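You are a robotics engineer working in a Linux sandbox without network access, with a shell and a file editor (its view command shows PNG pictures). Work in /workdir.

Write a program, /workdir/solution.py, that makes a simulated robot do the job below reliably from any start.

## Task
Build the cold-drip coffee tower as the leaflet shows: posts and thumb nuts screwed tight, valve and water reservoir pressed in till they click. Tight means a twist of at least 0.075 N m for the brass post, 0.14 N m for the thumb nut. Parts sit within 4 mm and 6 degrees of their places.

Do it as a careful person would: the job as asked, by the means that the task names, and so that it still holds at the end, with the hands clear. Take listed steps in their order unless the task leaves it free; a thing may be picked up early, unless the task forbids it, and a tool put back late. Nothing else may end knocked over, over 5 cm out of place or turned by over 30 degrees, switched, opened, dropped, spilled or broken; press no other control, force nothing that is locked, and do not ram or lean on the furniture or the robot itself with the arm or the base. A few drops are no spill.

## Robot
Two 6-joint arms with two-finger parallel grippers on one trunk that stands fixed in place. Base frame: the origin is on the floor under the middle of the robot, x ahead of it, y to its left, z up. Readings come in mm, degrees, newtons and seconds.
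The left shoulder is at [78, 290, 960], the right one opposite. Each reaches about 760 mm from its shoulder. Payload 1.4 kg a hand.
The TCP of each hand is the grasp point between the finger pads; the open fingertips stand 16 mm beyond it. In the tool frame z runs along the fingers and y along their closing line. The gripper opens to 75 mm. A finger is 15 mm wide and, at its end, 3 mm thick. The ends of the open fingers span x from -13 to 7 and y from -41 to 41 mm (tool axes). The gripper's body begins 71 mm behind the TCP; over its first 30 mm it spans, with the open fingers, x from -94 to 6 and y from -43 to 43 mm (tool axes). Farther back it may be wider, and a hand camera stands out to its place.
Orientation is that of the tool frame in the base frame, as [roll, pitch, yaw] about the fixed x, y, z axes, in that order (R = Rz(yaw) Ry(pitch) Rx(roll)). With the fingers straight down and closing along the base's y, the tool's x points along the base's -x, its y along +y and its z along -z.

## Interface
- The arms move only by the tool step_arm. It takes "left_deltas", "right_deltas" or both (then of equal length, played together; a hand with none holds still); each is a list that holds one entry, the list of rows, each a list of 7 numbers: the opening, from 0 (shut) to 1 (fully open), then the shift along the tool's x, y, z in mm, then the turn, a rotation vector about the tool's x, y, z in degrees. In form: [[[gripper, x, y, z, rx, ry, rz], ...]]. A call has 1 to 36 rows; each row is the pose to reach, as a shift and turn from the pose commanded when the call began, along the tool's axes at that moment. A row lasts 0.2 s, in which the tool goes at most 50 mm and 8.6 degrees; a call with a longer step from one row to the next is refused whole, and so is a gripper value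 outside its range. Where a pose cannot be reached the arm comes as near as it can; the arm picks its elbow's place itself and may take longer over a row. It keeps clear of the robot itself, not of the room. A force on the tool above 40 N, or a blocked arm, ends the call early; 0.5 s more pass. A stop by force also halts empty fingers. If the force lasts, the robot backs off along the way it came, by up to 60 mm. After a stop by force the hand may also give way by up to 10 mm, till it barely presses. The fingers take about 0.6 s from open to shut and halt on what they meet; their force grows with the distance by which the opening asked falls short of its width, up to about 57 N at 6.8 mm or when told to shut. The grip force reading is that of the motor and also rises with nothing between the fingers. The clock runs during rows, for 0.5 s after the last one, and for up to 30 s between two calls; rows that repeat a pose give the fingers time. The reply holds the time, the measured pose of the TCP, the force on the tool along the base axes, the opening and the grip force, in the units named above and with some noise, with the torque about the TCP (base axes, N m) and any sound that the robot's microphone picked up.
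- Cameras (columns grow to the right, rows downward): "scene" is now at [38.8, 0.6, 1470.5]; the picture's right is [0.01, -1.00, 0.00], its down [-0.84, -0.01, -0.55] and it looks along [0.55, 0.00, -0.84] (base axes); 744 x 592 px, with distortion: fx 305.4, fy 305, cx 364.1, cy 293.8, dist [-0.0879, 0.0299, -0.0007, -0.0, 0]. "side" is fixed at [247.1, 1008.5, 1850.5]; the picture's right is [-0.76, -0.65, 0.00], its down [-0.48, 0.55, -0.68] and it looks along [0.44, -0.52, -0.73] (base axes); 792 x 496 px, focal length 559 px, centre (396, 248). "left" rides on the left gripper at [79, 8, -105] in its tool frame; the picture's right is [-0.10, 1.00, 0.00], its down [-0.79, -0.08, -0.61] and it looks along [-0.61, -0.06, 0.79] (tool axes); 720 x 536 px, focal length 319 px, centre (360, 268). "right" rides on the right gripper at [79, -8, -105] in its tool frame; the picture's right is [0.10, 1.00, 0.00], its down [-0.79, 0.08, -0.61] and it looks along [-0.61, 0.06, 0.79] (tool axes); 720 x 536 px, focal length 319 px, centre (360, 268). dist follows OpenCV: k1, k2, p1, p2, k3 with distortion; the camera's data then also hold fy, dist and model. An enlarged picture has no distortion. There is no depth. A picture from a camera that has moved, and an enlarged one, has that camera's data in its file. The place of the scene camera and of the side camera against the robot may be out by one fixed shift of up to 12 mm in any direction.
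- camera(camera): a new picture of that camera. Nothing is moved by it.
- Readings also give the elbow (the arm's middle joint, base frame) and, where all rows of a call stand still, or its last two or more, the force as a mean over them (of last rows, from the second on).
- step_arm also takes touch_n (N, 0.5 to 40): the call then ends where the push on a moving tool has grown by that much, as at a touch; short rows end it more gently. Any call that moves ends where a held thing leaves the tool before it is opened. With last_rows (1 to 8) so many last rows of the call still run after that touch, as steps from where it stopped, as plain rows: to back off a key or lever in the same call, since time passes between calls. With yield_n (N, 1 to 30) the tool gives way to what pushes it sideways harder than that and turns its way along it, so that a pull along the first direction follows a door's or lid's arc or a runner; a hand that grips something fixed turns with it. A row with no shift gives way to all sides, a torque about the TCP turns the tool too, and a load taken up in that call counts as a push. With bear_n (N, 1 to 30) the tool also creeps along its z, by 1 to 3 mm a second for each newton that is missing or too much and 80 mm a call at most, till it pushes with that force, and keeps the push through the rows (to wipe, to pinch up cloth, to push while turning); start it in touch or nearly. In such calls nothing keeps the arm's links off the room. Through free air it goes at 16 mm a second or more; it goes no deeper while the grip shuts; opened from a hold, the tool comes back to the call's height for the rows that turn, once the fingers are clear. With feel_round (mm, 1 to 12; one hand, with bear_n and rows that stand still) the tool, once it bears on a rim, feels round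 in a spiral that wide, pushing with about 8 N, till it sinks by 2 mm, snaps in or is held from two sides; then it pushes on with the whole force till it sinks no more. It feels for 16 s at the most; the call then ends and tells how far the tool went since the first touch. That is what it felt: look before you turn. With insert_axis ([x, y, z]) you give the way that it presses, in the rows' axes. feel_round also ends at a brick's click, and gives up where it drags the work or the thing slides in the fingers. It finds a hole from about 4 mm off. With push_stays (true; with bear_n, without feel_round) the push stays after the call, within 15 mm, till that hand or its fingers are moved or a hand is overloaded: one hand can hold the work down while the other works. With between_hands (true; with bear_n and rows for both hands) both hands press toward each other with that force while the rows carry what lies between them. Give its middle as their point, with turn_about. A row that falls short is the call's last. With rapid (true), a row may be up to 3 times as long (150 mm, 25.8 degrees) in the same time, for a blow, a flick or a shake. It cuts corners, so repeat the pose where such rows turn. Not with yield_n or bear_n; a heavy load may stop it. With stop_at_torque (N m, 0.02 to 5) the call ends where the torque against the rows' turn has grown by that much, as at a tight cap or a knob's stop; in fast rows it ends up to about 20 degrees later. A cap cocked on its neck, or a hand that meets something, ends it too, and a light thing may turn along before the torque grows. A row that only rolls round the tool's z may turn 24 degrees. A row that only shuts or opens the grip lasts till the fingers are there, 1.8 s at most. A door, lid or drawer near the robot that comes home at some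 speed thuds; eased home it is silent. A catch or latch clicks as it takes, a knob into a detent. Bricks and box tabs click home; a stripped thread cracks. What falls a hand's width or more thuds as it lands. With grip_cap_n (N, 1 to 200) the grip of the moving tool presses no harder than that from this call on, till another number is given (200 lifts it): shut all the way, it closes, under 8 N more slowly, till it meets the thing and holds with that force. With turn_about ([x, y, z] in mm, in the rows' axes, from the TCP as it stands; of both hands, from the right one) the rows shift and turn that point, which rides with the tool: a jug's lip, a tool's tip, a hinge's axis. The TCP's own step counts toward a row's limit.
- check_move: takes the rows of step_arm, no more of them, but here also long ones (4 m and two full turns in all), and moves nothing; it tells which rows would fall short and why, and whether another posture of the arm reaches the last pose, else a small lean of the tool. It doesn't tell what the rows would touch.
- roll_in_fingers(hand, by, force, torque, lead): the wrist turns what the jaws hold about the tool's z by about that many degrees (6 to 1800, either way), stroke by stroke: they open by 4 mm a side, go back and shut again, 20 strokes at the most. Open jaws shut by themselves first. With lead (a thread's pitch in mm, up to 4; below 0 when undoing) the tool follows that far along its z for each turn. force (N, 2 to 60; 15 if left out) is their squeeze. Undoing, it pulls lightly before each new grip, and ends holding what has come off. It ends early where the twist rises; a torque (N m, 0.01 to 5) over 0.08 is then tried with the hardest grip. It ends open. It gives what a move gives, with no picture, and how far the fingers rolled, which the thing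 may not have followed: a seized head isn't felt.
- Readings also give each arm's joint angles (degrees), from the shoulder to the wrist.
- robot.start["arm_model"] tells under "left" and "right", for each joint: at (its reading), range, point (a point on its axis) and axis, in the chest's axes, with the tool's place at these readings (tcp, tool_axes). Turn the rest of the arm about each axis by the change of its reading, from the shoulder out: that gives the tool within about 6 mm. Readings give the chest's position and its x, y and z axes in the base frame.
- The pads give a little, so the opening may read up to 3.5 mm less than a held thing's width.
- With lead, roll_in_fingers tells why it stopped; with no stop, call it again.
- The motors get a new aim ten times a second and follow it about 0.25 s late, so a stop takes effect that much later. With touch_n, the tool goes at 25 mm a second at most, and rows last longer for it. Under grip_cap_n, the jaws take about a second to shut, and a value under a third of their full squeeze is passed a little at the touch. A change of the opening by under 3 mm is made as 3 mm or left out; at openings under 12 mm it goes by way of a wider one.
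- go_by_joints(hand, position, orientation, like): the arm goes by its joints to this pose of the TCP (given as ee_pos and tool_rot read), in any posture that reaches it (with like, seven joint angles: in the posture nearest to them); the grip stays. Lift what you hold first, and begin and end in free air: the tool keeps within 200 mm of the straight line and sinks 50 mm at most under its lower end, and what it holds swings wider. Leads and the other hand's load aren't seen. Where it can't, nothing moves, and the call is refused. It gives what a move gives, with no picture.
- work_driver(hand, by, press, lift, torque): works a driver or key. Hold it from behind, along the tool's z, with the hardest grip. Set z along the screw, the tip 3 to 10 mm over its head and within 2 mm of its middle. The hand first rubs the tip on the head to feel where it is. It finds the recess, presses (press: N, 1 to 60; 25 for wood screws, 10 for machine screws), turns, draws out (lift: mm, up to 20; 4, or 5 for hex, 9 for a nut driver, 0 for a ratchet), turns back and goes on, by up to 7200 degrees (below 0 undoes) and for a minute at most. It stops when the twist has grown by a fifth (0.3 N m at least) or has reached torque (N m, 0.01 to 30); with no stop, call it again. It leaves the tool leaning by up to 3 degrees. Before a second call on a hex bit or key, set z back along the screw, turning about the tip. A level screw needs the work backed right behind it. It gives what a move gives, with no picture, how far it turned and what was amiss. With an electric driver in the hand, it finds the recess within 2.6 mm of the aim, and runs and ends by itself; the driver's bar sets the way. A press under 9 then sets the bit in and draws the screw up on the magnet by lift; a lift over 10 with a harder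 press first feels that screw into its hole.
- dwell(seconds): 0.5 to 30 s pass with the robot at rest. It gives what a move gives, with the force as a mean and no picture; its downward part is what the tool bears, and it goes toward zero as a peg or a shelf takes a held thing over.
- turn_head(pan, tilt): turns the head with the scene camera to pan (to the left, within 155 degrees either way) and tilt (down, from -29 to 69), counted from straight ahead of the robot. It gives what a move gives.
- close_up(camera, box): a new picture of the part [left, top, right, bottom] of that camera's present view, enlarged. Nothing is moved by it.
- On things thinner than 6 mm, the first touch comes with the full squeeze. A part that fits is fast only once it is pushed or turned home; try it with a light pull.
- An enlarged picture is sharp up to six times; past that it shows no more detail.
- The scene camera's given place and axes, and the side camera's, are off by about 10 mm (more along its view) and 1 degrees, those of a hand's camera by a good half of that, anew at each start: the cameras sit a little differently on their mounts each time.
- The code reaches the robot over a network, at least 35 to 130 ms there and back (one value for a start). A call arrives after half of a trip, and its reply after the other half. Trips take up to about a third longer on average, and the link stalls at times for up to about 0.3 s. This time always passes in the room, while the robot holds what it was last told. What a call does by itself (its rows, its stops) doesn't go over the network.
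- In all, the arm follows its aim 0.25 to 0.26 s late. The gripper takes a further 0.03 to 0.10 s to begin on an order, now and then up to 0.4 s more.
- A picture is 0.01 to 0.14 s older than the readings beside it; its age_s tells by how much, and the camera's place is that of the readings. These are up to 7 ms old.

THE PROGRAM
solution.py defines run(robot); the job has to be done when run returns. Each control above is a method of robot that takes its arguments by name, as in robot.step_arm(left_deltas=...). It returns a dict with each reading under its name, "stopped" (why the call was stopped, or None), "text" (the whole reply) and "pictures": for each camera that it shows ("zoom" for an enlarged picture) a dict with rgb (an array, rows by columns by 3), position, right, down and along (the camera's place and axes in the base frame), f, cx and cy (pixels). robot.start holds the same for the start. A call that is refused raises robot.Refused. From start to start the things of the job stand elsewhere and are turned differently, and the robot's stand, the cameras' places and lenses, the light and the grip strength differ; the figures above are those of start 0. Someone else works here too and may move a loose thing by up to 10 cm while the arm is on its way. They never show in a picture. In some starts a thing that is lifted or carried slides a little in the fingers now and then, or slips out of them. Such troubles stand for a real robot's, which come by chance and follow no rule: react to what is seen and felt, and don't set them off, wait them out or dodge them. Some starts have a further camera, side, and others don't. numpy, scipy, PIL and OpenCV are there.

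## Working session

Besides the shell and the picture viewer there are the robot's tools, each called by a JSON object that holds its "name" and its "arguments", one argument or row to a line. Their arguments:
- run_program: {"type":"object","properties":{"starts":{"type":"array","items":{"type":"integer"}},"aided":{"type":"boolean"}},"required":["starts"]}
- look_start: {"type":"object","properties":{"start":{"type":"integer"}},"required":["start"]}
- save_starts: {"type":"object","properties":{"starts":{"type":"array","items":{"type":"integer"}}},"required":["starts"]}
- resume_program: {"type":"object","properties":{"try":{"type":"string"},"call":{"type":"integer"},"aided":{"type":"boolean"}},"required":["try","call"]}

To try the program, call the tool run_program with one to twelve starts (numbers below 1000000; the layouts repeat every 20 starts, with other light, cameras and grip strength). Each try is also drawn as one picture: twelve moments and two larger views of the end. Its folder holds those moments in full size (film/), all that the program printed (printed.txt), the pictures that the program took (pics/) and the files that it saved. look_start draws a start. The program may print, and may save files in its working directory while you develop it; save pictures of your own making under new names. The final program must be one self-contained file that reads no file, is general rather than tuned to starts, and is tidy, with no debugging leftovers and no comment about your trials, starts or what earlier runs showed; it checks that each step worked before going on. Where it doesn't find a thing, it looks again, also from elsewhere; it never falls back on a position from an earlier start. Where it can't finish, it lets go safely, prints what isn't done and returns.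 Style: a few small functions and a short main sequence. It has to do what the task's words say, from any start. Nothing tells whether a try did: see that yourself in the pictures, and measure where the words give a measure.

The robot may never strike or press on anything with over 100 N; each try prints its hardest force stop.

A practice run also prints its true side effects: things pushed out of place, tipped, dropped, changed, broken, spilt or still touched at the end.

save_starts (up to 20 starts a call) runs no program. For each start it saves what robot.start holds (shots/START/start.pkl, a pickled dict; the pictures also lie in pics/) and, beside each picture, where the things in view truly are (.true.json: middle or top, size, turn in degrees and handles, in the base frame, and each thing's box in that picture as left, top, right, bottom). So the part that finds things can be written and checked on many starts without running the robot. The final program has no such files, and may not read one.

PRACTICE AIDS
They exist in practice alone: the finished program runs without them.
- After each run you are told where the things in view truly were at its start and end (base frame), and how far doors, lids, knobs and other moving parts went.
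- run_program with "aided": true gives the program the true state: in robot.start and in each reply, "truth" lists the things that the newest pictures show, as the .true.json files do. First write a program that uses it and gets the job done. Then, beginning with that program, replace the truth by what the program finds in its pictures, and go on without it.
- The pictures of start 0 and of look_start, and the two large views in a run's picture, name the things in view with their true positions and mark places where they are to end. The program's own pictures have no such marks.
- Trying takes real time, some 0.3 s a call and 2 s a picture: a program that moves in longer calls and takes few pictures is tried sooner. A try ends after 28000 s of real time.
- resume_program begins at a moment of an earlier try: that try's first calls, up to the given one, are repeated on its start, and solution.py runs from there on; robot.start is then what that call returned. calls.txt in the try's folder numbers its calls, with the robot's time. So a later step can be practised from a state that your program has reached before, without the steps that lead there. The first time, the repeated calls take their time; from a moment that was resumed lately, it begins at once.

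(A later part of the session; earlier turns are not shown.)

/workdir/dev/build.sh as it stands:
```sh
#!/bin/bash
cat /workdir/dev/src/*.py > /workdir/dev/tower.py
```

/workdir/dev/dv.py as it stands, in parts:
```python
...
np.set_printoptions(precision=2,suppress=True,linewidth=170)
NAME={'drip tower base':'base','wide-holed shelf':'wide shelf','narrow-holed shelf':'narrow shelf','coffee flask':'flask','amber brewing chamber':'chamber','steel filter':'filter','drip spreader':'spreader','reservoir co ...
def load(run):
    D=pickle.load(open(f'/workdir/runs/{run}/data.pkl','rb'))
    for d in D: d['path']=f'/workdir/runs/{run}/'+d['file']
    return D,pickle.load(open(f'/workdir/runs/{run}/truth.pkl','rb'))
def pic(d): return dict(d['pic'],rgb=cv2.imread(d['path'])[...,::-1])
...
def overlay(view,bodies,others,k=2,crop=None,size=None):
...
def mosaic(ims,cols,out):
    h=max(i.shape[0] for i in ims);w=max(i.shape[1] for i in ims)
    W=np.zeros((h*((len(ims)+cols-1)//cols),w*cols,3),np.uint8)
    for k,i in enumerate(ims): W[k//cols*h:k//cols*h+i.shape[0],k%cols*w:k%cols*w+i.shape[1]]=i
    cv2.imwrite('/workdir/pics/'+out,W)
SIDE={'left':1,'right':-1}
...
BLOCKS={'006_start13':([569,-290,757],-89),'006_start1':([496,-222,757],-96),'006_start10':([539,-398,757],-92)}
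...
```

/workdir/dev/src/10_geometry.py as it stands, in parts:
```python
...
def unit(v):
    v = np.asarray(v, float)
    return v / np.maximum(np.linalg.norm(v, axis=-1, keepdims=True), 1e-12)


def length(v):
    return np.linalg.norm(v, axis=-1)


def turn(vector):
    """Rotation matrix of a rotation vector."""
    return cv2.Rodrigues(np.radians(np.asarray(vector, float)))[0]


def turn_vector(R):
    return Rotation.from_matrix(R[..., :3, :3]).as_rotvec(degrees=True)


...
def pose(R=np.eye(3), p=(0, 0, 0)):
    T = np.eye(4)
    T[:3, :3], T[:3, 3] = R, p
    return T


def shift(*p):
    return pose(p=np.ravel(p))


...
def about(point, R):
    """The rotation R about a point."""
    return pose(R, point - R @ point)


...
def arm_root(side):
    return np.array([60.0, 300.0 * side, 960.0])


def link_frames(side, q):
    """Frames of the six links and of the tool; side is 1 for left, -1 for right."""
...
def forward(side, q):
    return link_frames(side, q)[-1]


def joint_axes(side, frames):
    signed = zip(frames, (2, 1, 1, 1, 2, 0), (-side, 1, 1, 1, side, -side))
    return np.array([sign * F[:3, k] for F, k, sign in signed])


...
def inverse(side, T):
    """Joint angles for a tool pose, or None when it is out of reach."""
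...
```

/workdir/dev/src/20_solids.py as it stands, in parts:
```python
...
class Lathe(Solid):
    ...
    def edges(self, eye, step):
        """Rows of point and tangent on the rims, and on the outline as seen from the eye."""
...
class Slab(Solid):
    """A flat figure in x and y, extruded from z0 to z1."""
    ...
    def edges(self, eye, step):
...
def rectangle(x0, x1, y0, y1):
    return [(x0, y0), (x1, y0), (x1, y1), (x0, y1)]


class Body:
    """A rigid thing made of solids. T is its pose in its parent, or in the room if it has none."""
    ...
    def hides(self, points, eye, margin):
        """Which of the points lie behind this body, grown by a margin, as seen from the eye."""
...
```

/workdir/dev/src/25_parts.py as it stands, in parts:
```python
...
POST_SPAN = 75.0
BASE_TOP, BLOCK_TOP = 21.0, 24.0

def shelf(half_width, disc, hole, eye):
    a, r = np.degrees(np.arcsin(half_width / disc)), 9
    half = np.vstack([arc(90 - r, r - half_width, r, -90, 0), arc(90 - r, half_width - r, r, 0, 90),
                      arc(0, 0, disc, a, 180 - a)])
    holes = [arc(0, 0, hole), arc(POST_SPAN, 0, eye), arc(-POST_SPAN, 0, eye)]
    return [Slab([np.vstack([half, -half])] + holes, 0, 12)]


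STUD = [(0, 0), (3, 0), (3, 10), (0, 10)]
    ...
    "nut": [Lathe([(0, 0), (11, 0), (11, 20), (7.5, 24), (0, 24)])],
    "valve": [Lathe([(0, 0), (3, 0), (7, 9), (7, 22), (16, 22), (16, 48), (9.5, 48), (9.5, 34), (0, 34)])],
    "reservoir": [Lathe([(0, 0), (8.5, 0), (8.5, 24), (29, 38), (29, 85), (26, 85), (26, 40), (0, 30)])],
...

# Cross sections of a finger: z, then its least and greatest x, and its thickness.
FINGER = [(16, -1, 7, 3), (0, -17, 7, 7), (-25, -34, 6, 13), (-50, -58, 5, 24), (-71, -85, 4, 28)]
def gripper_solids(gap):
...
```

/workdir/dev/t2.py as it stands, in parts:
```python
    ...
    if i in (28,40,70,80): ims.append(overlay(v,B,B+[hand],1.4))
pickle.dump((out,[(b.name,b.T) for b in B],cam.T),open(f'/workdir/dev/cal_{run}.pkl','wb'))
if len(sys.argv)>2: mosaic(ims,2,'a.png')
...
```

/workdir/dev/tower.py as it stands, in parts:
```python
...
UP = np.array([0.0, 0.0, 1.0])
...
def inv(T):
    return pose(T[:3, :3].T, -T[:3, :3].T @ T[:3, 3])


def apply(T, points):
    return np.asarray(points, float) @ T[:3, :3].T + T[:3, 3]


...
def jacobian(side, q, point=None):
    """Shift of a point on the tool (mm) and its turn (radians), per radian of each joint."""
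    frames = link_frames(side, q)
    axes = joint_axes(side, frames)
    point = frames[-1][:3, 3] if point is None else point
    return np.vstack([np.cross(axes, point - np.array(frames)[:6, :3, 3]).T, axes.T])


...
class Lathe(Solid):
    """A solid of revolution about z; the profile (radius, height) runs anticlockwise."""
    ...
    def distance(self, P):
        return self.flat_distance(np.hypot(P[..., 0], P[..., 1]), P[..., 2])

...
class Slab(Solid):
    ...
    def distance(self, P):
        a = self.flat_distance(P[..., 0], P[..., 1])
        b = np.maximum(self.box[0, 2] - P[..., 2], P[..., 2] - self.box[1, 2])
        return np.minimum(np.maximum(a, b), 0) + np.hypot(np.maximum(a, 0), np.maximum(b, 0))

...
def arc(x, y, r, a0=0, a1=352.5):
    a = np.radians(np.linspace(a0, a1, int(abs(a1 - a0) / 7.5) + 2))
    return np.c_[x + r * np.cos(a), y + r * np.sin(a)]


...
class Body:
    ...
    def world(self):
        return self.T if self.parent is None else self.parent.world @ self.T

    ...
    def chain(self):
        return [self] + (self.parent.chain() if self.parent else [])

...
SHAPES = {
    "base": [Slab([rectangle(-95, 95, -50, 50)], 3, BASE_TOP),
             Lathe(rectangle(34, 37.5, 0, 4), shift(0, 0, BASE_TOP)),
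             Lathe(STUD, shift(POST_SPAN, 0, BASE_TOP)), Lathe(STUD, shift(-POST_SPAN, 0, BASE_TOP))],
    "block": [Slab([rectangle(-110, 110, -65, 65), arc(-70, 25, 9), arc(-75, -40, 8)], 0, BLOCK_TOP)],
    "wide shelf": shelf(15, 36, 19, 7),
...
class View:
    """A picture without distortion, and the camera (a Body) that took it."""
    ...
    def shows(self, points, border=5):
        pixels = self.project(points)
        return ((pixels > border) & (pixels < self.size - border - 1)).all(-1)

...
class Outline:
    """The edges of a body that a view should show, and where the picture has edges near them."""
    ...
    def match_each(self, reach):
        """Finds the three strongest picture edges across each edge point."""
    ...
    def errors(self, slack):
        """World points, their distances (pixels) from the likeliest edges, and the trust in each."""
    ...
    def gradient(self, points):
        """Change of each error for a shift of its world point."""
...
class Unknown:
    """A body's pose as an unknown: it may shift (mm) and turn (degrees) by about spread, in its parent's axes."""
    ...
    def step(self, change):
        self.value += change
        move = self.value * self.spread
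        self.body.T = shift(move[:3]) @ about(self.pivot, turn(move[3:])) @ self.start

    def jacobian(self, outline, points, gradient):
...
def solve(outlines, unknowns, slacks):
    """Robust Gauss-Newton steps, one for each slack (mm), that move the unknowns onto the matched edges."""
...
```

View /workdir/pics/a.png

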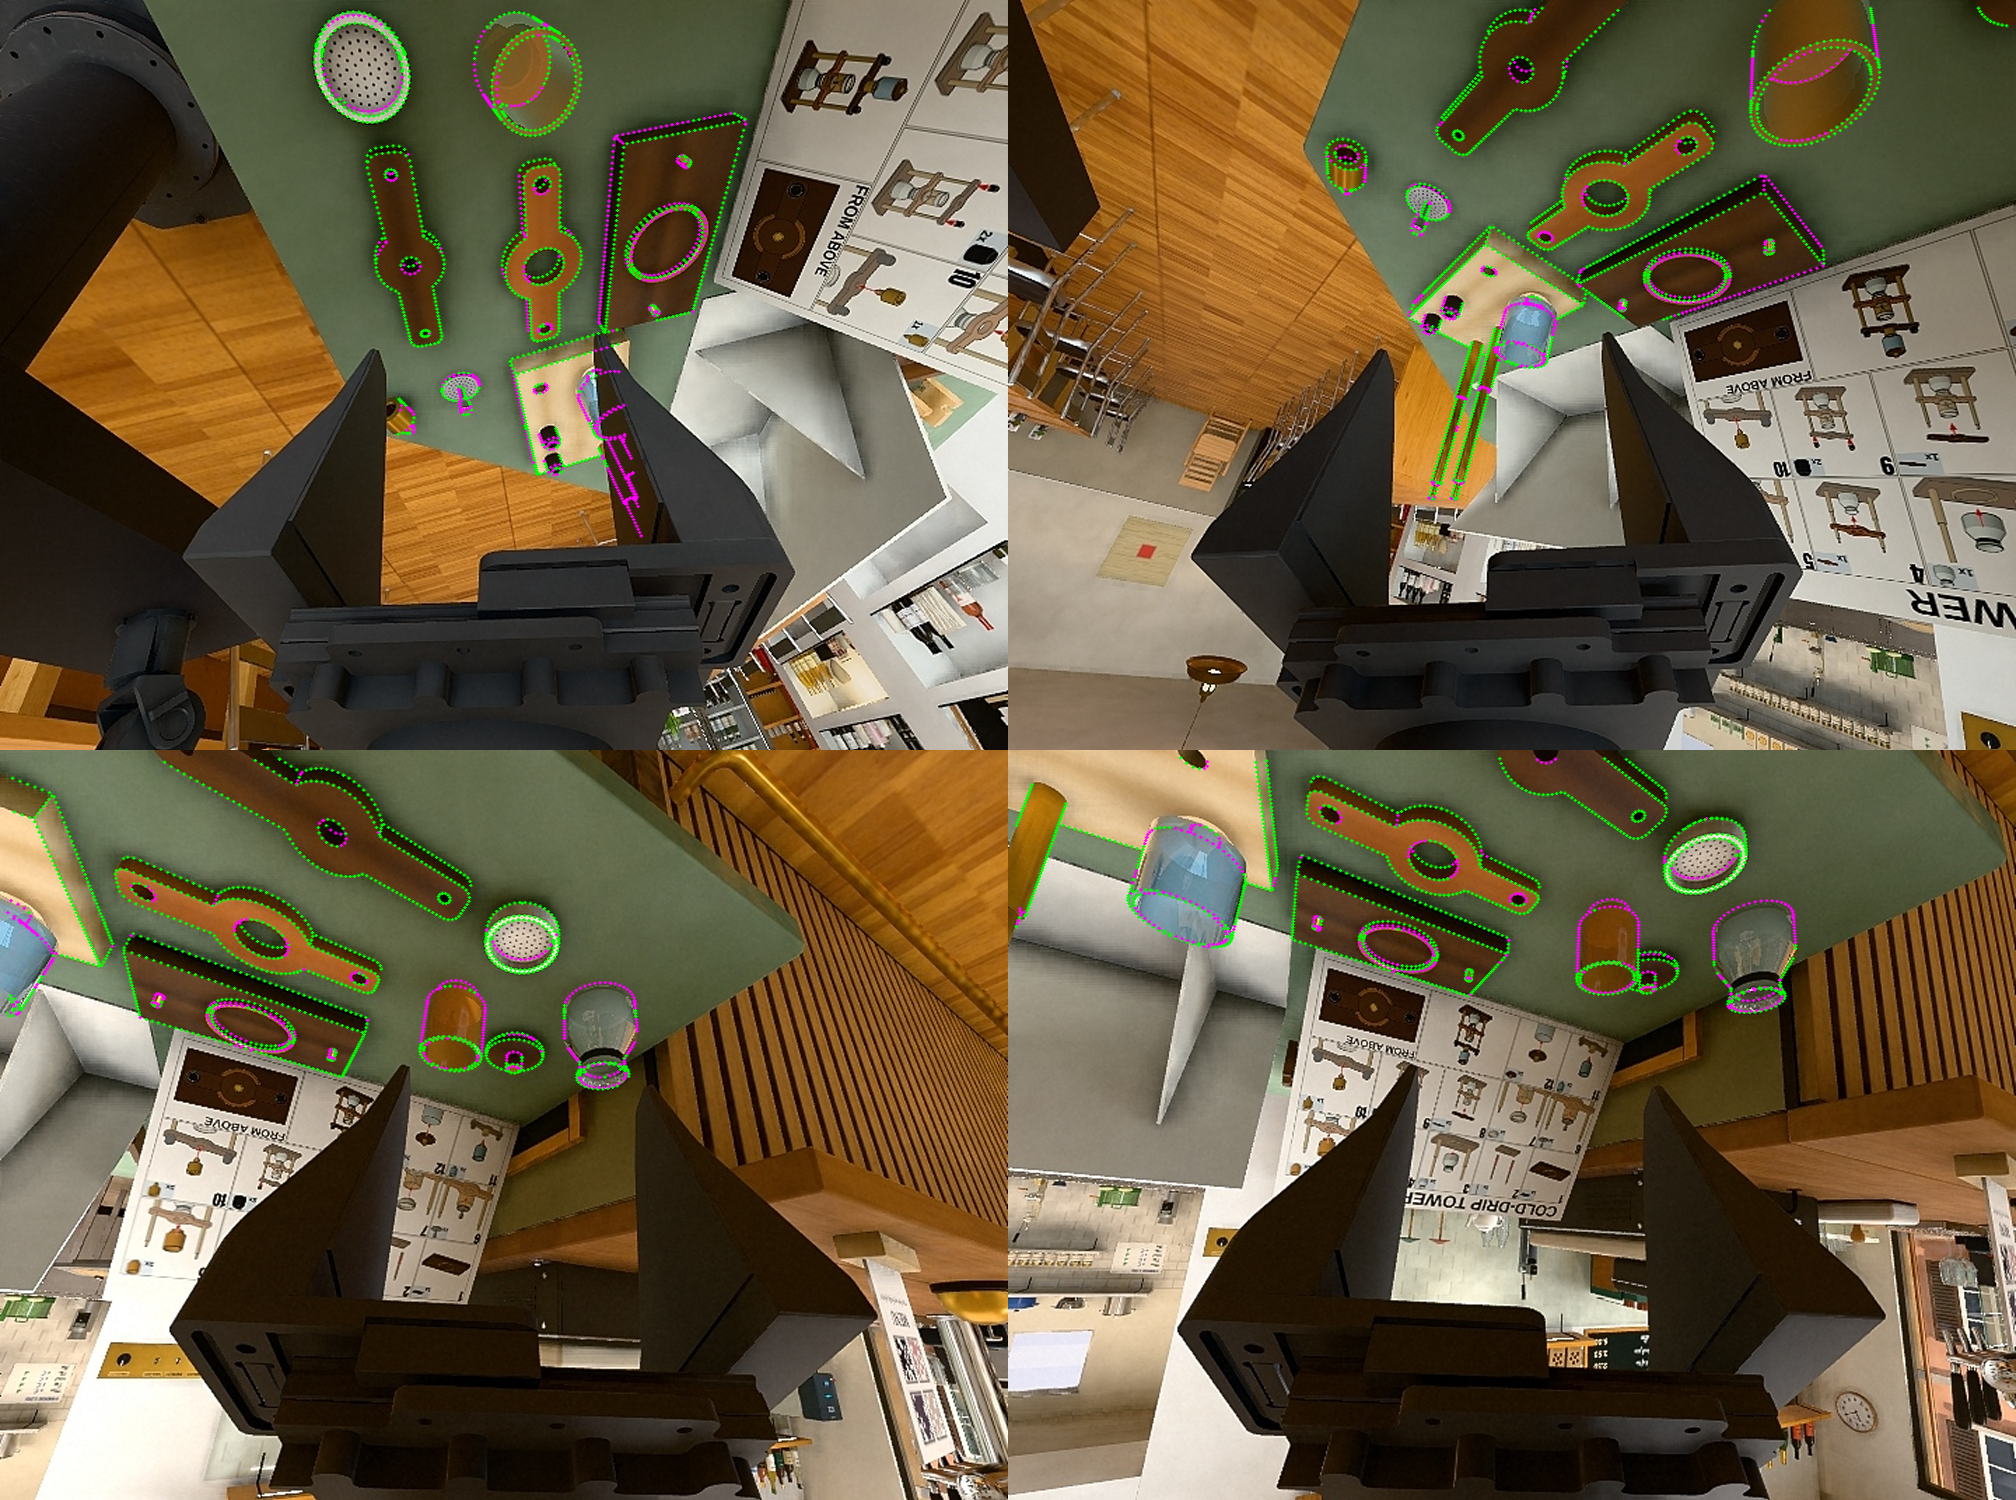

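```bash
cd /workdir/dev; cat > t3.py <<'EOF'
from dv import *
best={}
for run in BLOCKS:
    D,_=load(run);out,Bs,camT=pickle.load(open(f'cal_{run}.pkl','rb'))
    B=[Body(n,SHAPES[n],T) for n,T in Bs]
    for o in out:
        hand=Body('hand',gripper_solids(75),o['C']@inv(o['mount']));c=Body('c',T=o['mount'],parent=hand)
        v=View(pic(D[o['i']]),c);v.lab=None;v.rgb=None
        for b in B:
            E=b.edges(o['C'][:3,3],6)[:,:3]
            if not v.shows(E).all() or hand.hides(E,o['C'][:3,3],2).mean()>.05: continue
            d=unit(b.middle-o['C'][:3,3]);s=(1-abs(d@b.T[:3,2])**2)**1.0/length(b.middle-o['C'][:3,3])
            if s>best.get(b.name,(0,))[0]: best[b.name]=(s,D[o['i']],c,b,B+[hand])
ims=[overlay(View(pic(d),c),[b],O,6,b,480) for n,(s,d,c,b,O) in best.items() if n in('flask','chamber','filter','spreader','cover','nut','valve','reservoir')]
mosaic([cv2.rotate(i,cv2.ROTATE_180) for i in ims],4,'a.png')
EOF
python3 t3.py
```

```text
(no output)
```

View /workdir/pics/a.png

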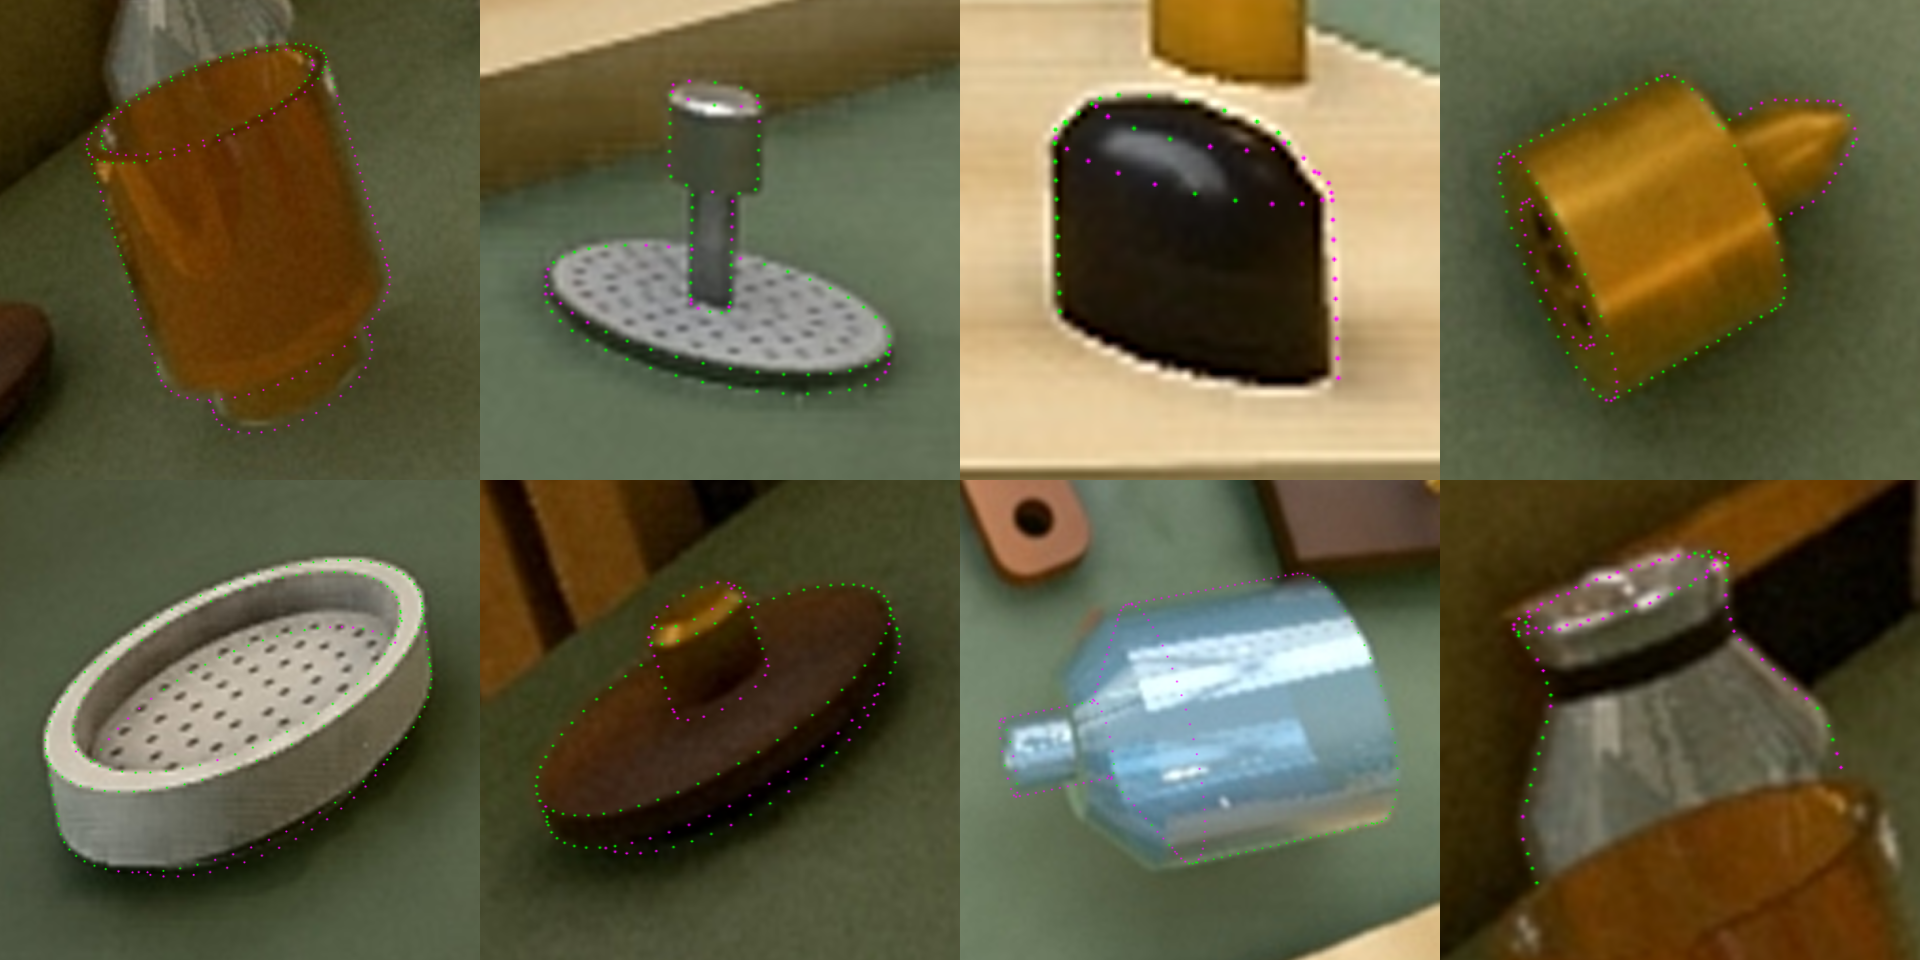

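```bash
cd /workdir/dev; python3 - <<'EOF'
import re
p='src/25_parts.py';s=open(p).read()
s=re.sub(r'    "reservoir": .*\n','    "reservoir": [Lathe([(0, 0), (8, 0), (8, 17), (17, 17), (29, 33), (29, 85), (26, 85), (26, 35), (0, 22)])],\n',s)
s=re.sub(r'    "flask": .*\n','    "flask": [Lathe([(0, 0), (29, 0), (32, 5), (32, 35), (18.5, 59), (19.5, 59), (19.5, 65), (18.5, 65), (22, 75), (19.5, 75), (16.5, 66), (0, 40)])],\n',s)
s=s.replace('(3, 0), (7, 9), (7, 22)','(2, 0), (6.5, 9), (6.5, 22)')
open(p,'w').write(s)
EOF
./build.sh; cat > ba.py <<'EOF'
from dv import *
import tower
def fields(name,P):
    """list of (key, displacement Nx3) for local points P"""
    S=SHAPES[name];own=np.argmin([np.abs(s.distance(apply(inv(s.at),P)))-(.15 if isinstance(s,Lathe) else 0) for s in S],0);out=[]
    for si,s in enumerate(S):
        Q=apply(inv(s.at),P);m=(own==si)[:,None]*1.
        if isinstance(s,Lathe):
            L=s.loops[0];rz=np.c_[length(Q[:,:2]),Q[:,2]];rad=unit(Q*[1,1,0])
            A,Bb=L,np.roll(L,-1,0);t=np.clip(((rz[:,None]-A)*(Bb-A)).sum(2)/((Bb-A)**2).sum(1),0,1)
            d=length(rz[:,None]-(A+t[...,None]*(Bb-A)));k=d.argmin(1);t=t[np.arange(len(k)),k]
            for j in range(len(L)):
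                w=((k==j)*(1-t)+(k==(j-1)%len(L))*t)[:,None]*m
                out+=[((name,min(si,2),'r',L[j,0]),w*rad),((name,min(si,2),'z',L[j,1]),w*UP)]
            if si>=2: out.append(((name,2,'span',0),m*[np.sign(s.at[0,3]),0,0]))
        else:
            z0,z1=s.box[:,2];w=((Q[:,2]-z0)/(z1-z0))[:,None]
            out+=[((name,si,'z',z1),m*w*UP),((name,si,'z',z0),m*(1-w)*UP)]
            rest=m.copy()
            for li,l in enumerate(s.loops[1:]):
                c=(l.max(0)+l.min(0))/2;r=np.ptp(l[:,0])/2;h=m*(length(Q[:,:2]-c)<r+1)[:,None];rest-=h
                out+=[((name,f'hole{li}','r',round(r,2)),h*unit(np.c_[Q[:,:2]-c,0*Q[:,0]])),((name,f'hole{li}','x',round(c[0],1)),h*[1,0,0]),((name,f'hole{li}','y',round(c[1],1)),h*[0,1,0])]
            X,Y=s.box[1,:2]
            out.append(((name,si,'x',X),rest*(abs(Q[:,:1])>X-(9 if 'shelf' in name else .1))*np.sign(Q[:,:1])*[1,0,0]))
            if 'shelf' in name:
                disc=(length(Q[:,:2])<Y+.1)[:,None]
                out+=[((name,si,'disc',round(Y)),rest*disc*unit(Q*[1,1,0])),((name,si,'hw',15),rest*~disc*np.sign(Q[:,1:2])*[0,1,0])]
            else: out.append(((name,si,'y',Y),rest*(abs(Q[:,1:2])>Y-.1)*np.sign(Q[:,1:2])*[0,1,0]))
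    return out
if __name__=='__main__':
  keys={};HS=np.zeros((400,400));bS=np.zeros(400)
  for run in BLOCKS:
    D,_=load(run);out,Bs,camT=pickle.load(open(f'cal_{run}.pkl','rb'))
    B=[Body(n,SHAPES[n],T) for n,T in Bs];cam=Body('cam',T=camT)
    V=[(View(pic(d),cam),B) for d in D if d['tag'] in NAME]
    U={cam:Unknown(cam,[10,10,10,1,1,1])}
    for b in B: U[b]=Unknown(b,[.7,.7,.1,.1,.1,.7] if b.T[2,2]>.5 else [1,1,.3,.1,.1,5],b.middle)
    for o in out:
        hand=Body('hand',gripper_solids(75),o['C']@inv(o['mount']));c=Body('c',T=o['mount'],parent=hand);o['c']=c
        V.append((View(pic(D[o['i']]),c),B+[hand]));U[hand]=Unknown(hand,[5,5,5,1,1,1])
    ix={b:np.arange(6)+6*i for i,b in enumerate(U)};N=6*len(U)
    for it in range(2):
        O=[o for o in (Outline(v,b,oth) for v,oth in V for b in B) if len(o)>10]
        for o in O: o.match_each(2)
        for sl in (1.5,1,.7):
            H=np.zeros((N+400,N+400));g=np.zeros(N+400);H[:N,:N]=np.eye(N);g[:N]=np.concatenate([u.value for u in U.values()])
            last=it==1 and sl==.7
            for o in O:
                p,e,t=o.errors(sl);G=o.gradient(p);cb=o.view.camera.chain()[-1]
                J=[U[o.body].jacobian(o,p,G),U[cb].jacobian(o,p,G)];I=[*ix[o.body],*ix[cb]]
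                if last:
                    F={}
                    for k,f in fields(o.body.name,o.local): F[k]=F.get(k,0)+(f@o.body.world[:3,:3].T*G).sum(1)
                    for k,f in F.items(): J.append(f[:,None]);I.append(N+keys.setdefault(k,len(keys)))
                J=np.hstack(J);W=J.T*t/(.25*o.scale**2+1)*np.minimum(1,o.scale/1.5)**2;H[np.ix_(I,I)]+=W@J;g[I]+=W@e
            for u,c in zip(U.values(),np.linalg.solve(H[:N,:N],-g[:N]).reshape(-1,6)): u.step(c)
    X=np.linalg.solve(H[:N,:N],np.c_[H[:N,N:],g[:N]]);HS+=H[N:,N:]-H[N:,:N]@X[:,:-1];bS+=g[N:]-H[N:,:N]@X[:,-1]
    for o in out: o['C']=o.pop('c').world
    pickle.dump((out,[(b.name,b.T) for b in B],cam.T),open(f'cal_{run}.pkl','wb'))
    del V,O
  C=np.linalg.inv(HS+np.eye(400)*1.);x=-C@bS
  for n in SHAPES: print(n,' '.join(f"{k[1]}{k[2]}{k[3]:g}>{k[3]+x[i]:.2f}" for k,i in keys.items() if k[0]==n and C[i,i]<.2))
EOF
time python3 ba.py
```

```text
base 0z21>19.56 0z3>2.42 0x95>94.84 0y50>49.55 1r34>33.78 1z0>-0.99 1r37.5>37.48 1z4>3.48 2z0>-0.30 2r3>2.82 2z10>9.15 2span0>0.10
block 0z24>23.68 0z0>0.32 hole0r8.99>8.54 hole0x-70>-70.09 hole0y25>25.12 hole1r7.99>7.08 hole1x-75>-74.98 hole1y-40>-39.78 0x110>110.08 0y65>65.01
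wide shelf 0z12>11.81 0z0>0.31 hole0r18.98>18.17 hole0x0>0.04 hole0y-0>0.13 hole1r6.99>6.19 hole1x75>75.20 hole1y-0>0.17 hole2r6.99>6.22 hole2x-75>-75.14 hole2y-0>0.22 0x90>89.96 0disc36>35.96 0hw15>14.97
narrow shelf 0z12>11.89 0z0>0.27 hole0r7.99>7.29 hole0x0>0.00 hole0y-0>-0.05 hole1r4>3.72 hole1x75>75.15 hole1y-0>-0.03 hole2r4>3.66 hole2x-75>-75.16 hole2y-0>-0.01 0x90>89.96 0disc28>27.94 0hw15>14.94
post 0r8>7.78 0z88>87.93 0r6>5.43 0z204>203.57 0r3>2.89 0z224>223.37
flask 0z0>0.86 0r29>29.70 0r32>31.96 0z5>4.62 0z35>35.80 0r18.5>18.70 0z59>58.98 0r19.5>19.41 0z65>66.05 0r22>21.95 0z75>74.87 0r16.5>16.76
chamber 0z0>1.14 0r18>17.59 0z14>15.04 0r26>25.95 0z66>65.89 0r23>22.89 0z17>19.02
filter 0z0>0.33 0r21.5>21.39 0z3>3.81 0r2.5>2.77 0z24>23.77 0r5.5>5.56 0z38>38.08
spreader 0z0>0.61 0r21.5>21.19 0z6>7.00 0r27>27.05 0z19>19.16 0r23.5>23.32 0z8>8.52
nut 0r11>10.75 0z20>18.68 0r7.5>7.67 0z24>22.95
valve 0z0>0.40 0r2>1.98 0r6.5>6.43 0z9>8.61 0z22>22.15 0r16>15.86 0z48>48.28 0r9.5>9.63
reservoir 0z0>-0.23 0r8>7.70 0z17>16.45 0r17>16.61 0r29>28.89 0z33>32.88 0z85>84.43 0r26>25.91 0z35>34.69
cover 0z0>0.23 0z6>6.90 0r30>29.94 0z12>11.98 0r8>7.82 0z27>26.79 0r6.5>6.08 0z29>29.19
real	0m20.455s
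user	0m20.831s
sys	0m0.308s
```

```bash
cd /workdir/dev; python3 - <<'EOF'
import re
p='src/25_parts.py';s=open(p).read()
a=s.index('STUD =');b=s.index('# Cross sections')
s=s[:a]+'''STUD = [(0, 0), (2.9, 0), (2.9, 10), (2.1, 11), (0, 11)]
SHAPES = {
    "base": [Slab([rectangle(-94.8, 94.8, -49.7, 49.7)], 2.4, BASE_TOP - 0.3),
             Lathe(rectangle(33.8, 37.5, 0, 4.5), shift(0, 0, BASE_TOP)),
             Lathe(STUD, shift(POST_SPAN, 0, BASE_TOP)), Lathe(STUD, shift(-POST_SPAN, 0, BASE_TOP))],
    "block": [Slab([rectangle(-110, 110, -65, 65), arc(-70, 25, 8.5), arc(-75, -40, 7.1)], 0, BLOCK_TOP)],
    "wide shelf": shelf(15, 36, 18.2, 6.2),
    "narrow shelf": shelf(15, 28, 7.2, 3.7),
    "post": [Lathe([(0, 0), (7.9, 0), (7.9, 88), (5.5, 88), (5.5, 204), (2.9, 204), (2.9, 223), (2.1, 224), (0, 224)])],
    "flask": [Lathe([(0, 0), (29.5, 0), (32, 4), (32, 36), (18.7, 59), (19.5, 59), (19.5, 66), (18.7, 66), (22, 75),
                     (19.5, 75), (16.5, 66), (0, 40)])],
    "chamber": [Lathe([(0, 0), (16, 0), (17.5, 1.5), (17.5, 15), (26, 15), (26, 66), (23, 66), (23, 19), (0, 19)])],
    "filter": [Lathe([(0, 0), (21.5, 0), (21.5, 4), (2.8, 4), (2.8, 24), (5.5, 24), (5.5, 38), (0, 38)])],
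    "spreader": [Lathe([(0, 0), (21.3, 0), (21.3, 7), (27, 7), (27, 19), (23.4, 19), (23.4, 9), (0, 9)])],
    "nut": [Lathe([(0, 0), (10.9, 0), (10.9, 18), (7, 23.6), (0, 23.6)])],
    "valve": [Lathe([(0, 0), (2, 0), (6.5, 8), (6.5, 22), (16, 22), (16, 48), (9.5, 48), (8.2, 46), (8.2, 30), (0, 30)])],
    "reservoir": [Lathe([(0, 0), (7.7, 0), (7.7, 17), (16.6, 17), (29, 33), (29, 85), (26, 85), (26, 35), (0, 22)])],
    "cover": [Lathe([(0, 0), (24.5, 0), (24.5, 7), (30, 7), (30, 12), (8, 12), (8, 27), (6, 29), (0, 29)])],
}

'''+s[b:]
s=s.replace('21.0, 24.0','20.0, 24.0')
open(p,'w').write(s)
EOF
./build.sh; python3 ba.py >/dev/null; python3 ba.py
cat > t4.py <<'EOF'
from dv import *
from scipy.optimize import least_squares
MASS=[0,1.3,.9,.45,.4,.7]
def grav(s,q):
    F=link_frames(s,q);A=joint_axes(s,F);P=np.array(F)[:,:3,3]
    com=[P[0],(P[1]+P[2])/2,(P[2]+P[3])/2,P[4],apply(F[4],[35,0,0]),apply(F[5],[90,0,-5])]
    return np.array([sum(A[i]@np.cross(com[k]-P[i],[0,0,-9.81e-3*MASS[k]]) for k in range(i,6)) for i in range(6)])
for run in BLOCKS:
  D,_=load(run);out,Bs,camT=pickle.load(open(f'cal_{run}.pkl','rb'))
  for h,s in SIDE.items():
    O=[o for o in out if o['h']==h];Q=np.array([inverse(s,o['T0']) for o in O]);G=np.array([grav(s,q) for q in Q]);M=O[0]['mount']
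    lag=np.array([inverse(s,D[o['i']]['cmd'][h]) for o in O])-Q
    def res(x,m,raw=False):
        r=[]
        for o,q,g,l in zip(O,Q,G,lag):
            T=forward(s,q+x[:6]+m[0]*x[12:18]*g+m[1]*x[18:24]*np.tanh(g/.05)+m[2]*x[24:30]*np.sign(l))
            Mx=M@pose(turn(x[9:12]),x[6:9]);E=inv(T)@o['C']@inv(Mx)
            r.append(np.r_[E[:3,3],turn_vector(E)*4])
        if raw: return np.array(r)/[1,1,1,4,4,4]
        return np.r_[np.ravel(r)/.5,x[:6]/3,x[6:9]/5,x[9:12]/.6,x[12:]/1]
    print(run,h,'lag',np.abs(lag).mean(0),np.abs(lag).std(0))
    for m in ((0,0,0),(1,0,0),(1,1,0),(1,1,1)):
        x=least_squares(res,np.zeros(30),args=(m,),loss='soft_l1').x
        print(' ',m,res(x,m,True).std(0),*(x.reshape(5,6) if sum(m)==3 else []),sep=' ' if sum(m)<3 else '\n     ')
EOF
python3 t4.py
```

```text
base 0z19.7>19.49 0z2.4>2.55 0x94.8>94.94 0y49.7>49.62 1r33.8>33.73 1z0>-0.03 1r37.5>37.67 1z4.5>4.83 2z0>0.69 2r2.9>2.79 2z10>10.10 2r2.1>2.08 2z11>11.07 2span0>0.23
block 0z24>23.58 0z0>0.19 hole0r8.49>8.46 hole0x-70>-70.12 hole0y25>25.13 hole1r7.09>7.02 hole1x-75>-75.12 hole1y-40>-39.93 0x110>110.23 0y65>65.11
wide shelf 0z12>11.75 0z0>0.20 hole0r18.18>18.09 hole0x0>0.02 hole0y-0>0.10 hole1r6.19>6.10 hole1x75>75.24 hole1y-0>0.13 hole2r6.19>6.09 hole2x-75>-75.21 hole2y-0>0.14 0x90>90.10 0disc36>36.01 0hw15>14.98
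narrow shelf 0z12>11.86 0z0>0.19 hole0r7.19>7.14 hole0x0>0.01 hole0y-0>-0.02 hole1r3.7>3.68 hole1x75>75.22 hole1y-0>-0.01 hole2r3.7>3.62 hole2x-75>-75.24 hole2y-0>0.01 0x90>90.10 0disc28>27.99 0hw15>14.96
post 0r7.9>7.78 0z88>88.66 0r5.5>5.37 0z204>204.20 0r2.9>2.85 0z223>223.14 0r2.1>2.08 0z224>224.00
flask 0z0>0.28 0r29.5>29.89 0r32>32.05 0z4>3.89 0z36>36.07 0r18.7>18.87 0z59>58.67 0r19.5>19.42 0z66>66.13 0r22>21.98 0z75>74.63 0r16.5>16.96
chamber 0z0>0.24 0r16>15.81 0r17.5>17.31 0z1.5>1.50 0z15>15.07 0r26>25.99 0z66>65.81 0r23>22.90 0z19>19.06
filter 0z0>-0.22 0r21.5>21.42 0z4>4.05 0r2.8>2.89 0z24>23.94 0r5.5>5.65 0z38>37.60
spreader 0z0>0.50 0r21.3>21.58 0z7>6.77 0r27>27.07 0z19>18.82 0r23.4>23.31 0z9>9.56
nut 0r10.9>10.77 0z18>17.37 0r7>7.28 0z23.6>22.93
valve 0z0>0.10 0r2>1.96 0r6.5>6.42 0z8>7.96 0z22>21.89 0r16>15.88 0z48>48.08 0r9.5>9.69 0r8.2>8.35 0z46>46.34
reservoir 0z0>0.35 0r7.7>7.57 0z17>16.38 0r16.6>16.28 0r29>28.92 0z33>32.87 0z85>84.83 0r26>25.92 0z35>34.95
cover 0z0>0.46 0r24.5>25.00 0z7>7.01 0r30>29.98 0z12>11.86 0r8>7.84 0z27>26.73 0r6>6.02 0z29>29.07
006_start13 left lag [0.2  0.77 0.58 0.45 0.47 0.4 ] [0.08 0.21 0.42 0.31 0.16 0.14]
  (0, 0, 0) [2.29 2.78 2.29 0.38 0.34 0.15]
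  (1, 0, 0) [1.8  2.63 1.87 0.42 0.35 0.16]
  (1, 1, 0) [1.88 2.68 1.76 0.41 0.33 0.16]
 
     (1, 1, 1)
     [1.82 2.36 1.54 0.36 0.33 0.13]
     [-2.25  3.07 -6.35  5.24 -2.18 -4.15]
     [ 11.32  -0.03 -13.79   0.33  -1.23  -0.83]
     [ 0.   -0.06  0.65  0.05 -1.3  -0.01]
     [ 0.    0.25 -0.32  0.3   0.4  -0.23]
     [-0.18 -0.09  0.19  0.28 -0.09 -0.12]
006_start13 right lag [0.26 0.74 0.57 0.39 0.44 0.37] [0.12 0.15 0.32 0.3  0.21 0.17]
  (0, 0, 0) [0.64 0.96 0.74 0.12 0.11 0.14]
  (1, 0, 0) [0.64 0.95 0.54 0.1  0.1  0.13]
  (1, 1, 0) [0.65 0.96 0.54 0.1  0.1  0.13]
 
     (1, 1, 1)
     [0.51 0.58 0.48 0.08 0.1  0.11]
     [ 0.28 -0.49 -0.24 -0.37  0.27 -1.47]
     [-5.95  2.1  -2.69  0.02  0.06  0.14]
     [0.   0.05 0.08 0.21 0.09 0.  ]
     [ 0.   -0.05 -0.03 -0.04  0.12  0.11]
     [-0.13 -0.03 -0.02 -0.01  0.03 -0.04]
006_start1 left lag [0.26 0.54 0.67 0.5  0.41 0.33] [0.18 0.3  0.41 0.25 0.2  0.19]
  (0, 0, 0) [0.96 1.44 0.8  0.16 0.18 0.19]
  (1, 0, 0) [0.9  1.43 0.72 0.13 0.14 0.18]
  (1, 1, 0) [0.88 1.43 0.73 0.12 0.13 0.18]
 
     (1, 1, 1)
     [0.89 1.05 0.52 0.14 0.11 0.13]
     [-0.22 -0.38 -1.73  1.18  1.24  3.53]
     [ 3.07  1.68 -0.1   0.64  0.1  -0.09]
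     [ 0.    0.07  0.29  0.15  0.08 -0.02]
     [-0.   -0.04 -0.17  0.09  0.12 -0.48]
     [-0.15 -0.04  0.07  0.04 -0.04 -0.06]
006_start1 right lag [0.3  0.74 0.71 0.47 0.56 0.43] [0.18 0.29 0.53 0.34 0.19 0.19]
  (0, 0, 0) [1.39 2.2  1.98 0.19 0.17 0.14]
  (1, 0, 0) [1.29 1.98 1.76 0.24 0.17 0.13]
  (1, 1, 0) [1.29 2.   1.76 0.23 0.17 0.12]
 
     (1, 1, 1)
     [1.3  1.89 1.56 0.24 0.17 0.11]
     [-0.77  1.94 -0.57  3.09 -0.22 -2.85]
     [ 1.78 -6.55  7.12 -0.19  0.23 -0.01]
     [ 0.   -0.05 -0.25  0.64 -0.08  0.01]
     [ 0.    0.18 -0.06  0.06  0.06  0.2 ]
     [-0.14 -0.03  0.   -0.03 -0.08 -0.01]
006_start10 left lag [0.27 0.74 0.58 0.51 0.39 0.43] [0.09 0.22 0.38 0.32 0.2  0.17]
  (0, 0, 0) [1.88 2.03 1.7  0.38 0.36 0.15]
  (1, 0, 0) [1.68 1.95 1.58 0.41 0.35 0.16]
  (1, 1, 0) [1.76 1.99 1.52 0.4  0.33 0.16]
 
     (1, 1, 1)
     [1.55 1.67 1.24 0.41 0.34 0.09]
     [-2.43  2.05 -3.43  4.02 -3.07  0.24]
     [-1.75 -1.25 11.38  0.1  -0.64 -0.4 ]
     [-0.   -0.05  0.41  0.06 -0.8  -0.01]
     [ 0.    0.19 -0.26  0.28  0.35 -0.3 ]
     [-0.17 -0.08  0.01  0.01 -0.02 -0.12]
006_start10 right lag [0.2  0.71 0.76 0.51 0.37 0.32] [0.12 0.18 0.25 0.22 0.15 0.16]
  (0, 0, 0) [0.82 1.42 0.8  0.14 0.1  0.14]
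  (1, 0, 0) [0.67 1.33 0.58 0.15 0.11 0.15]
  (1, 1, 0) [0.66 1.32 0.58 0.14 0.1  0.14]
 
     (1, 1, 1)
     [0.49 0.61 0.41 0.14 0.09 0.09]
     [-0.28  0.7  -3.27  1.16  0.27  1.74]
     [ 1.54 -0.75 -0.38 -0.01  0.07  0.06]
     [ 0.    0.01  0.49 -0.25 -0.65 -0.03]
     [ 0.    0.08 -0.25  0.24  0.09 -0.43]
     [-0.18 -0.03  0.03  0.02 -0.07 -0.11]
```

```bash
cd /workdir/dev; cat > t5.py <<'EOF'
from dv import *
from scipy.optimize import least_squares
exec(open('t4.py').read().split('for run in')[0])
data=[]
for run in BLOCKS:
  D,_=load(run);out,Bs,camT=pickle.load(open(f'cal_{run}.pkl','rb'))
  for h,s in SIDE.items():
    O=[o for o in out if o['h']==h];Q=np.array([inverse(s,o['T0']) for o in O]);G=np.array([grav(s,q) for q in Q]);M=O[0]['mount']
    lag=np.array([inverse(s,D[o['i']]['cmd'][h]) for o in O])-Q
    data.append((s,O,Q,G,M,lag))
SIG=dict(off=[3]*6,mount=[5,5,5,.6,.6,.6],grav=[.3]*6,play=[.2]*6,base=[5,5,5,2,2,2],wrot=[3,3,3],gain=[.03]*6,l1=[3,3,3,2,2,2],l2=[3,3,3,2,2,2],l3=[3,3,3,2,2,2],l4=[3,3,3,2,2,2],l5=[3,3,3,2,2,2],sin=[1]*12)
def go(names,d,show=False):
    s,O,Q,G,M,lag=d
    ix=np.cumsum([0]+[len(SIG[n]) for n in names])
    def unpack(x): return {n:(x[ix[names.index(n)]:ix[names.index(n)+1]]*SIG[n] if n in names else np.zeros(len(SIG[n]))) for n in SIG}
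    P6=lambda v:pose(turn(v[3:]),v[:3])
    def res(x,raw=False):
        p=unpack(x);r=[];Mi=inv(M@P6(p['mount']))
        for o,q,g,l in zip(O,Q,G,lag):
            F=link_frames(s,q+p['off']+p['grav']*(g-G.mean(0))+p['play']*np.sign(l)+p['gain']*(q-Q.mean(0))+p['sin'][:6]*np.sin(np.radians(2*q))+p['sin'][6:]*np.cos(np.radians(2*q)));T=F[-1]
            for k in range(5,0,-1):
                if f'l{k}' in names: T=F[k-1]@P6(p[f'l{k}'])@inv(F[k-1])@T
            T=shift(arm_root(s))@P6(p['base'])@shift(-arm_root(s))@T;T=about(T[:3,3],turn(p['wrot']))@T
            E=inv(T)@o['C']@Mi
            r.append(np.r_[E[:3,3],np.degrees(cv2.Rodrigues(E[:3,:3])[0].ravel())*4])
        if raw: return np.array(r)/[1,1,1,4,4,4]
        return np.r_[np.ravel(r)/.5,x]
    x=least_squares(res,np.zeros(ix[-1]),method='lm',xtol=1e-3,ftol=1e-3).x;e=res(x,True)
    if show: print(unpack(x))
    return '%.2f/%.2f'%(e[:,:3].std(),e[:,3:].std())
if __name__=='__main__':
  for extra in ([],['grav'],['base'],['wrot'],['gain'],['sin'],['l1'],['l2'],['l3'],['l4'],['l5']):
    print(extra,[go(['off','mount','play']+extra,d) for d in data])
EOF
python3 t5.py
```

```text
[] ['1.91/0.35', '0.58/0.11', '0.90/0.17', '1.62/0.20', '1.50/0.33', '0.63/0.12']
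['grav'] ['1.79/0.34', '0.53/0.10', '0.82/0.15', '1.50/0.21', '1.44/0.33', '0.53/0.11']
['base'] ['0.54/0.10', '0.40/0.09', '0.44/0.10', '0.47/0.10', '0.28/0.08', '0.37/0.07']
['wrot'] ['1.73/0.20', '0.56/0.10', '0.84/0.10', '1.50/0.15', '1.29/0.13', '0.60/0.10']
['gain'] ['1.35/0.37', '0.53/0.09', '0.76/0.16', '1.08/0.25', '1.18/0.36', '0.52/0.12']
['sin'] ['1.27/0.36', '0.50/0.09', '0.75/0.16', '1.11/0.25', '1.12/0.36', '0.51/0.11']
['l1'] ['1.42/0.14', '0.44/0.10', '0.81/0.13', '1.30/0.12', '1.17/0.12', '0.52/0.09']
['l2'] ['1.59/0.18', '0.49/0.10', '0.78/0.11', '1.39/0.16', '1.31/0.17', '0.54/0.10']
['l3'] ['1.47/0.15', '0.51/0.10', '0.86/0.12', '1.22/0.13', '1.11/0.14', '0.58/0.09']
['l4'] ['1.61/0.20', '0.50/0.10', '0.84/0.13', '1.29/0.16', '1.29/0.18', '0.54/0.10']
['l5'] ['1.86/0.32', '0.55/0.10', '0.84/0.13', '1.45/0.18', '1.33/0.33', '0.54/0.10']
```

```bash
cd /workdir/dev; cat > t6.py <<'EOF'
from t5 import *
SIG['base']=[20,20,20,3,3,3]
for d in data: print(go(['off','mount','play','base','grav'],d,False))
import t5
for d in data:
    t5.print=lambda p:print({k:v for k,v in p.items() if v.any()}.__repr__().replace('array','').replace('  ',' '))
    go(['off','mount','play','base','grav'],d,True)
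for extra in (['gain'],['sin'],['l1'],['l2'],['l3'],['l4'],['l5']):
    print(extra,[go(['off','mount','play','base','grav']+extra,d) for d in data])
EOF
python3 t6.py
```

```text
0.48/0.08
0.33/0.07
0.38/0.09
0.42/0.08
0.24/0.07
0.33/0.06
{'off': ([-0.33, 0.65, 0.02, 5.51, -2.62, -2.8 ]), 'mount': ([ 7.03, -2.21, -17.02,  0.28, -0.49, -0.53]), 'grav': ([ 0. , 0.06, 0.02, 0.34, 0.5 , -0.01]), 'play': ([-0.14, -0.07, -0.01, 0.04, -0.07, -0.07]), 'base': ([21.84, 3.78, -4.72, -0.1 , -0.79, 0.32])}
{'off': ([-0.03, -0.08, 0.38, -0.4 , 0.01, -1.68]), 'mount': ([-6.93, 1.53, -2.18, 0.06, 0.17, 0.32]), 'grav': ([0. , 0.05, 0.04, 0.2 , 0.58, 0.01]), 'play': ([-0.13, -0.03, 0. , -0.01, -0.02, -0.03]), 'base': ([-1.26, 2.19, 1.18, -0.17, -0.3 , 0. ])}
{'off': ([ 0.19, -0.22, -0.15, 1.41, 1.4 , 3.9 ]), 'mount': ([ 1.38, 1.75, -1.24, 0.59, 0.35, -0. ]), 'grav': ([ 0. , 0.05, 0.03, 0.21, 0.43, -0.01]), 'play': ([-0.14, -0.03, 0.01, -0.03, -0.04, -0.03]), 'base': ([ 4.26, 2.06, -1. , -0.18, 0.22, -0.18])}
{'off': ([-0.06, 0.25, -0.27, 3.32, -0.67, -2.11]), 'mount': ([ 2.98, -6.68, 3.21, -0.25, 0.16, -0.1 ]), 'grav': ([ 0. , 0.05, -0.06, 0.29, 0.15, 0.04]), 'play': ([-0.14, -0.03, -0.01, -0.03, -0.04, -0.05]), 'base': ([11.69, 1.91, -1.55, -0.41, -0.33, -0.09])}
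{'off': ([-0.31, 1. , 0.07, 4.25, -3.75, 2.18]), 'mount': ([-4.42, -2.13, 9.48, -0.07, -0.08, 0. ]), 'grav': ([ 0. , 0.04, 0.02, 0.17, 0.48, -0.01]), 'play': ([-0.16, -0.05, 0.02, 0. , -0.07, -0.08]), 'base': ([18.75, 8.55, -1.58, 0.32, -0.93, 0.3 ])}
{'off': ([-0.06, 0.68, 0.03, 0.98, 0.05, 2. ]), 'mount': ([ 1.86, -1.32, -0.68, -0.08, 0.04, 0.06]), 'grav': ([ 0. , 0.04, 0.12, 0.09, 0.28, -0.01]), 'play': ([-0.15, -0.04, 0.01, -0.01, -0.07, -0.06]), 'base': ([ 3.89, -0.61, 1.34, -0.07, -0.44, -0.01])}
['gain'] ['0.48/0.08', '0.30/0.07', '0.35/0.08', '0.38/0.07', '0.22/0.06', '0.30/0.06']
['sin'] ['0.44/0.07', '0.29/0.06', '0.35/0.07', '0.38/0.07', '0.22/0.05', '0.29/0.06']
['l1'] ['0.47/0.08', '0.31/0.08', '0.36/0.08', '0.40/0.08', '0.23/0.07', '0.32/0.06']
['l2'] ['0.45/0.08', '0.31/0.07', '0.36/0.08', '0.39/0.08', '0.23/0.07', '0.29/0.06']
['l3'] ['0.47/0.08', '0.32/0.07', '0.36/0.08', '0.36/0.08', '0.22/0.07', '0.32/0.06']
['l4'] ['0.47/0.08', '0.31/0.07', '0.36/0.08', '0.40/0.08', '0.24/0.07', '0.32/0.06']
['l5'] ['0.47/0.08', '0.33/0.07', '0.38/0.08', '0.41/0.08', '0.24/0.06', '0.32/0.06']
```

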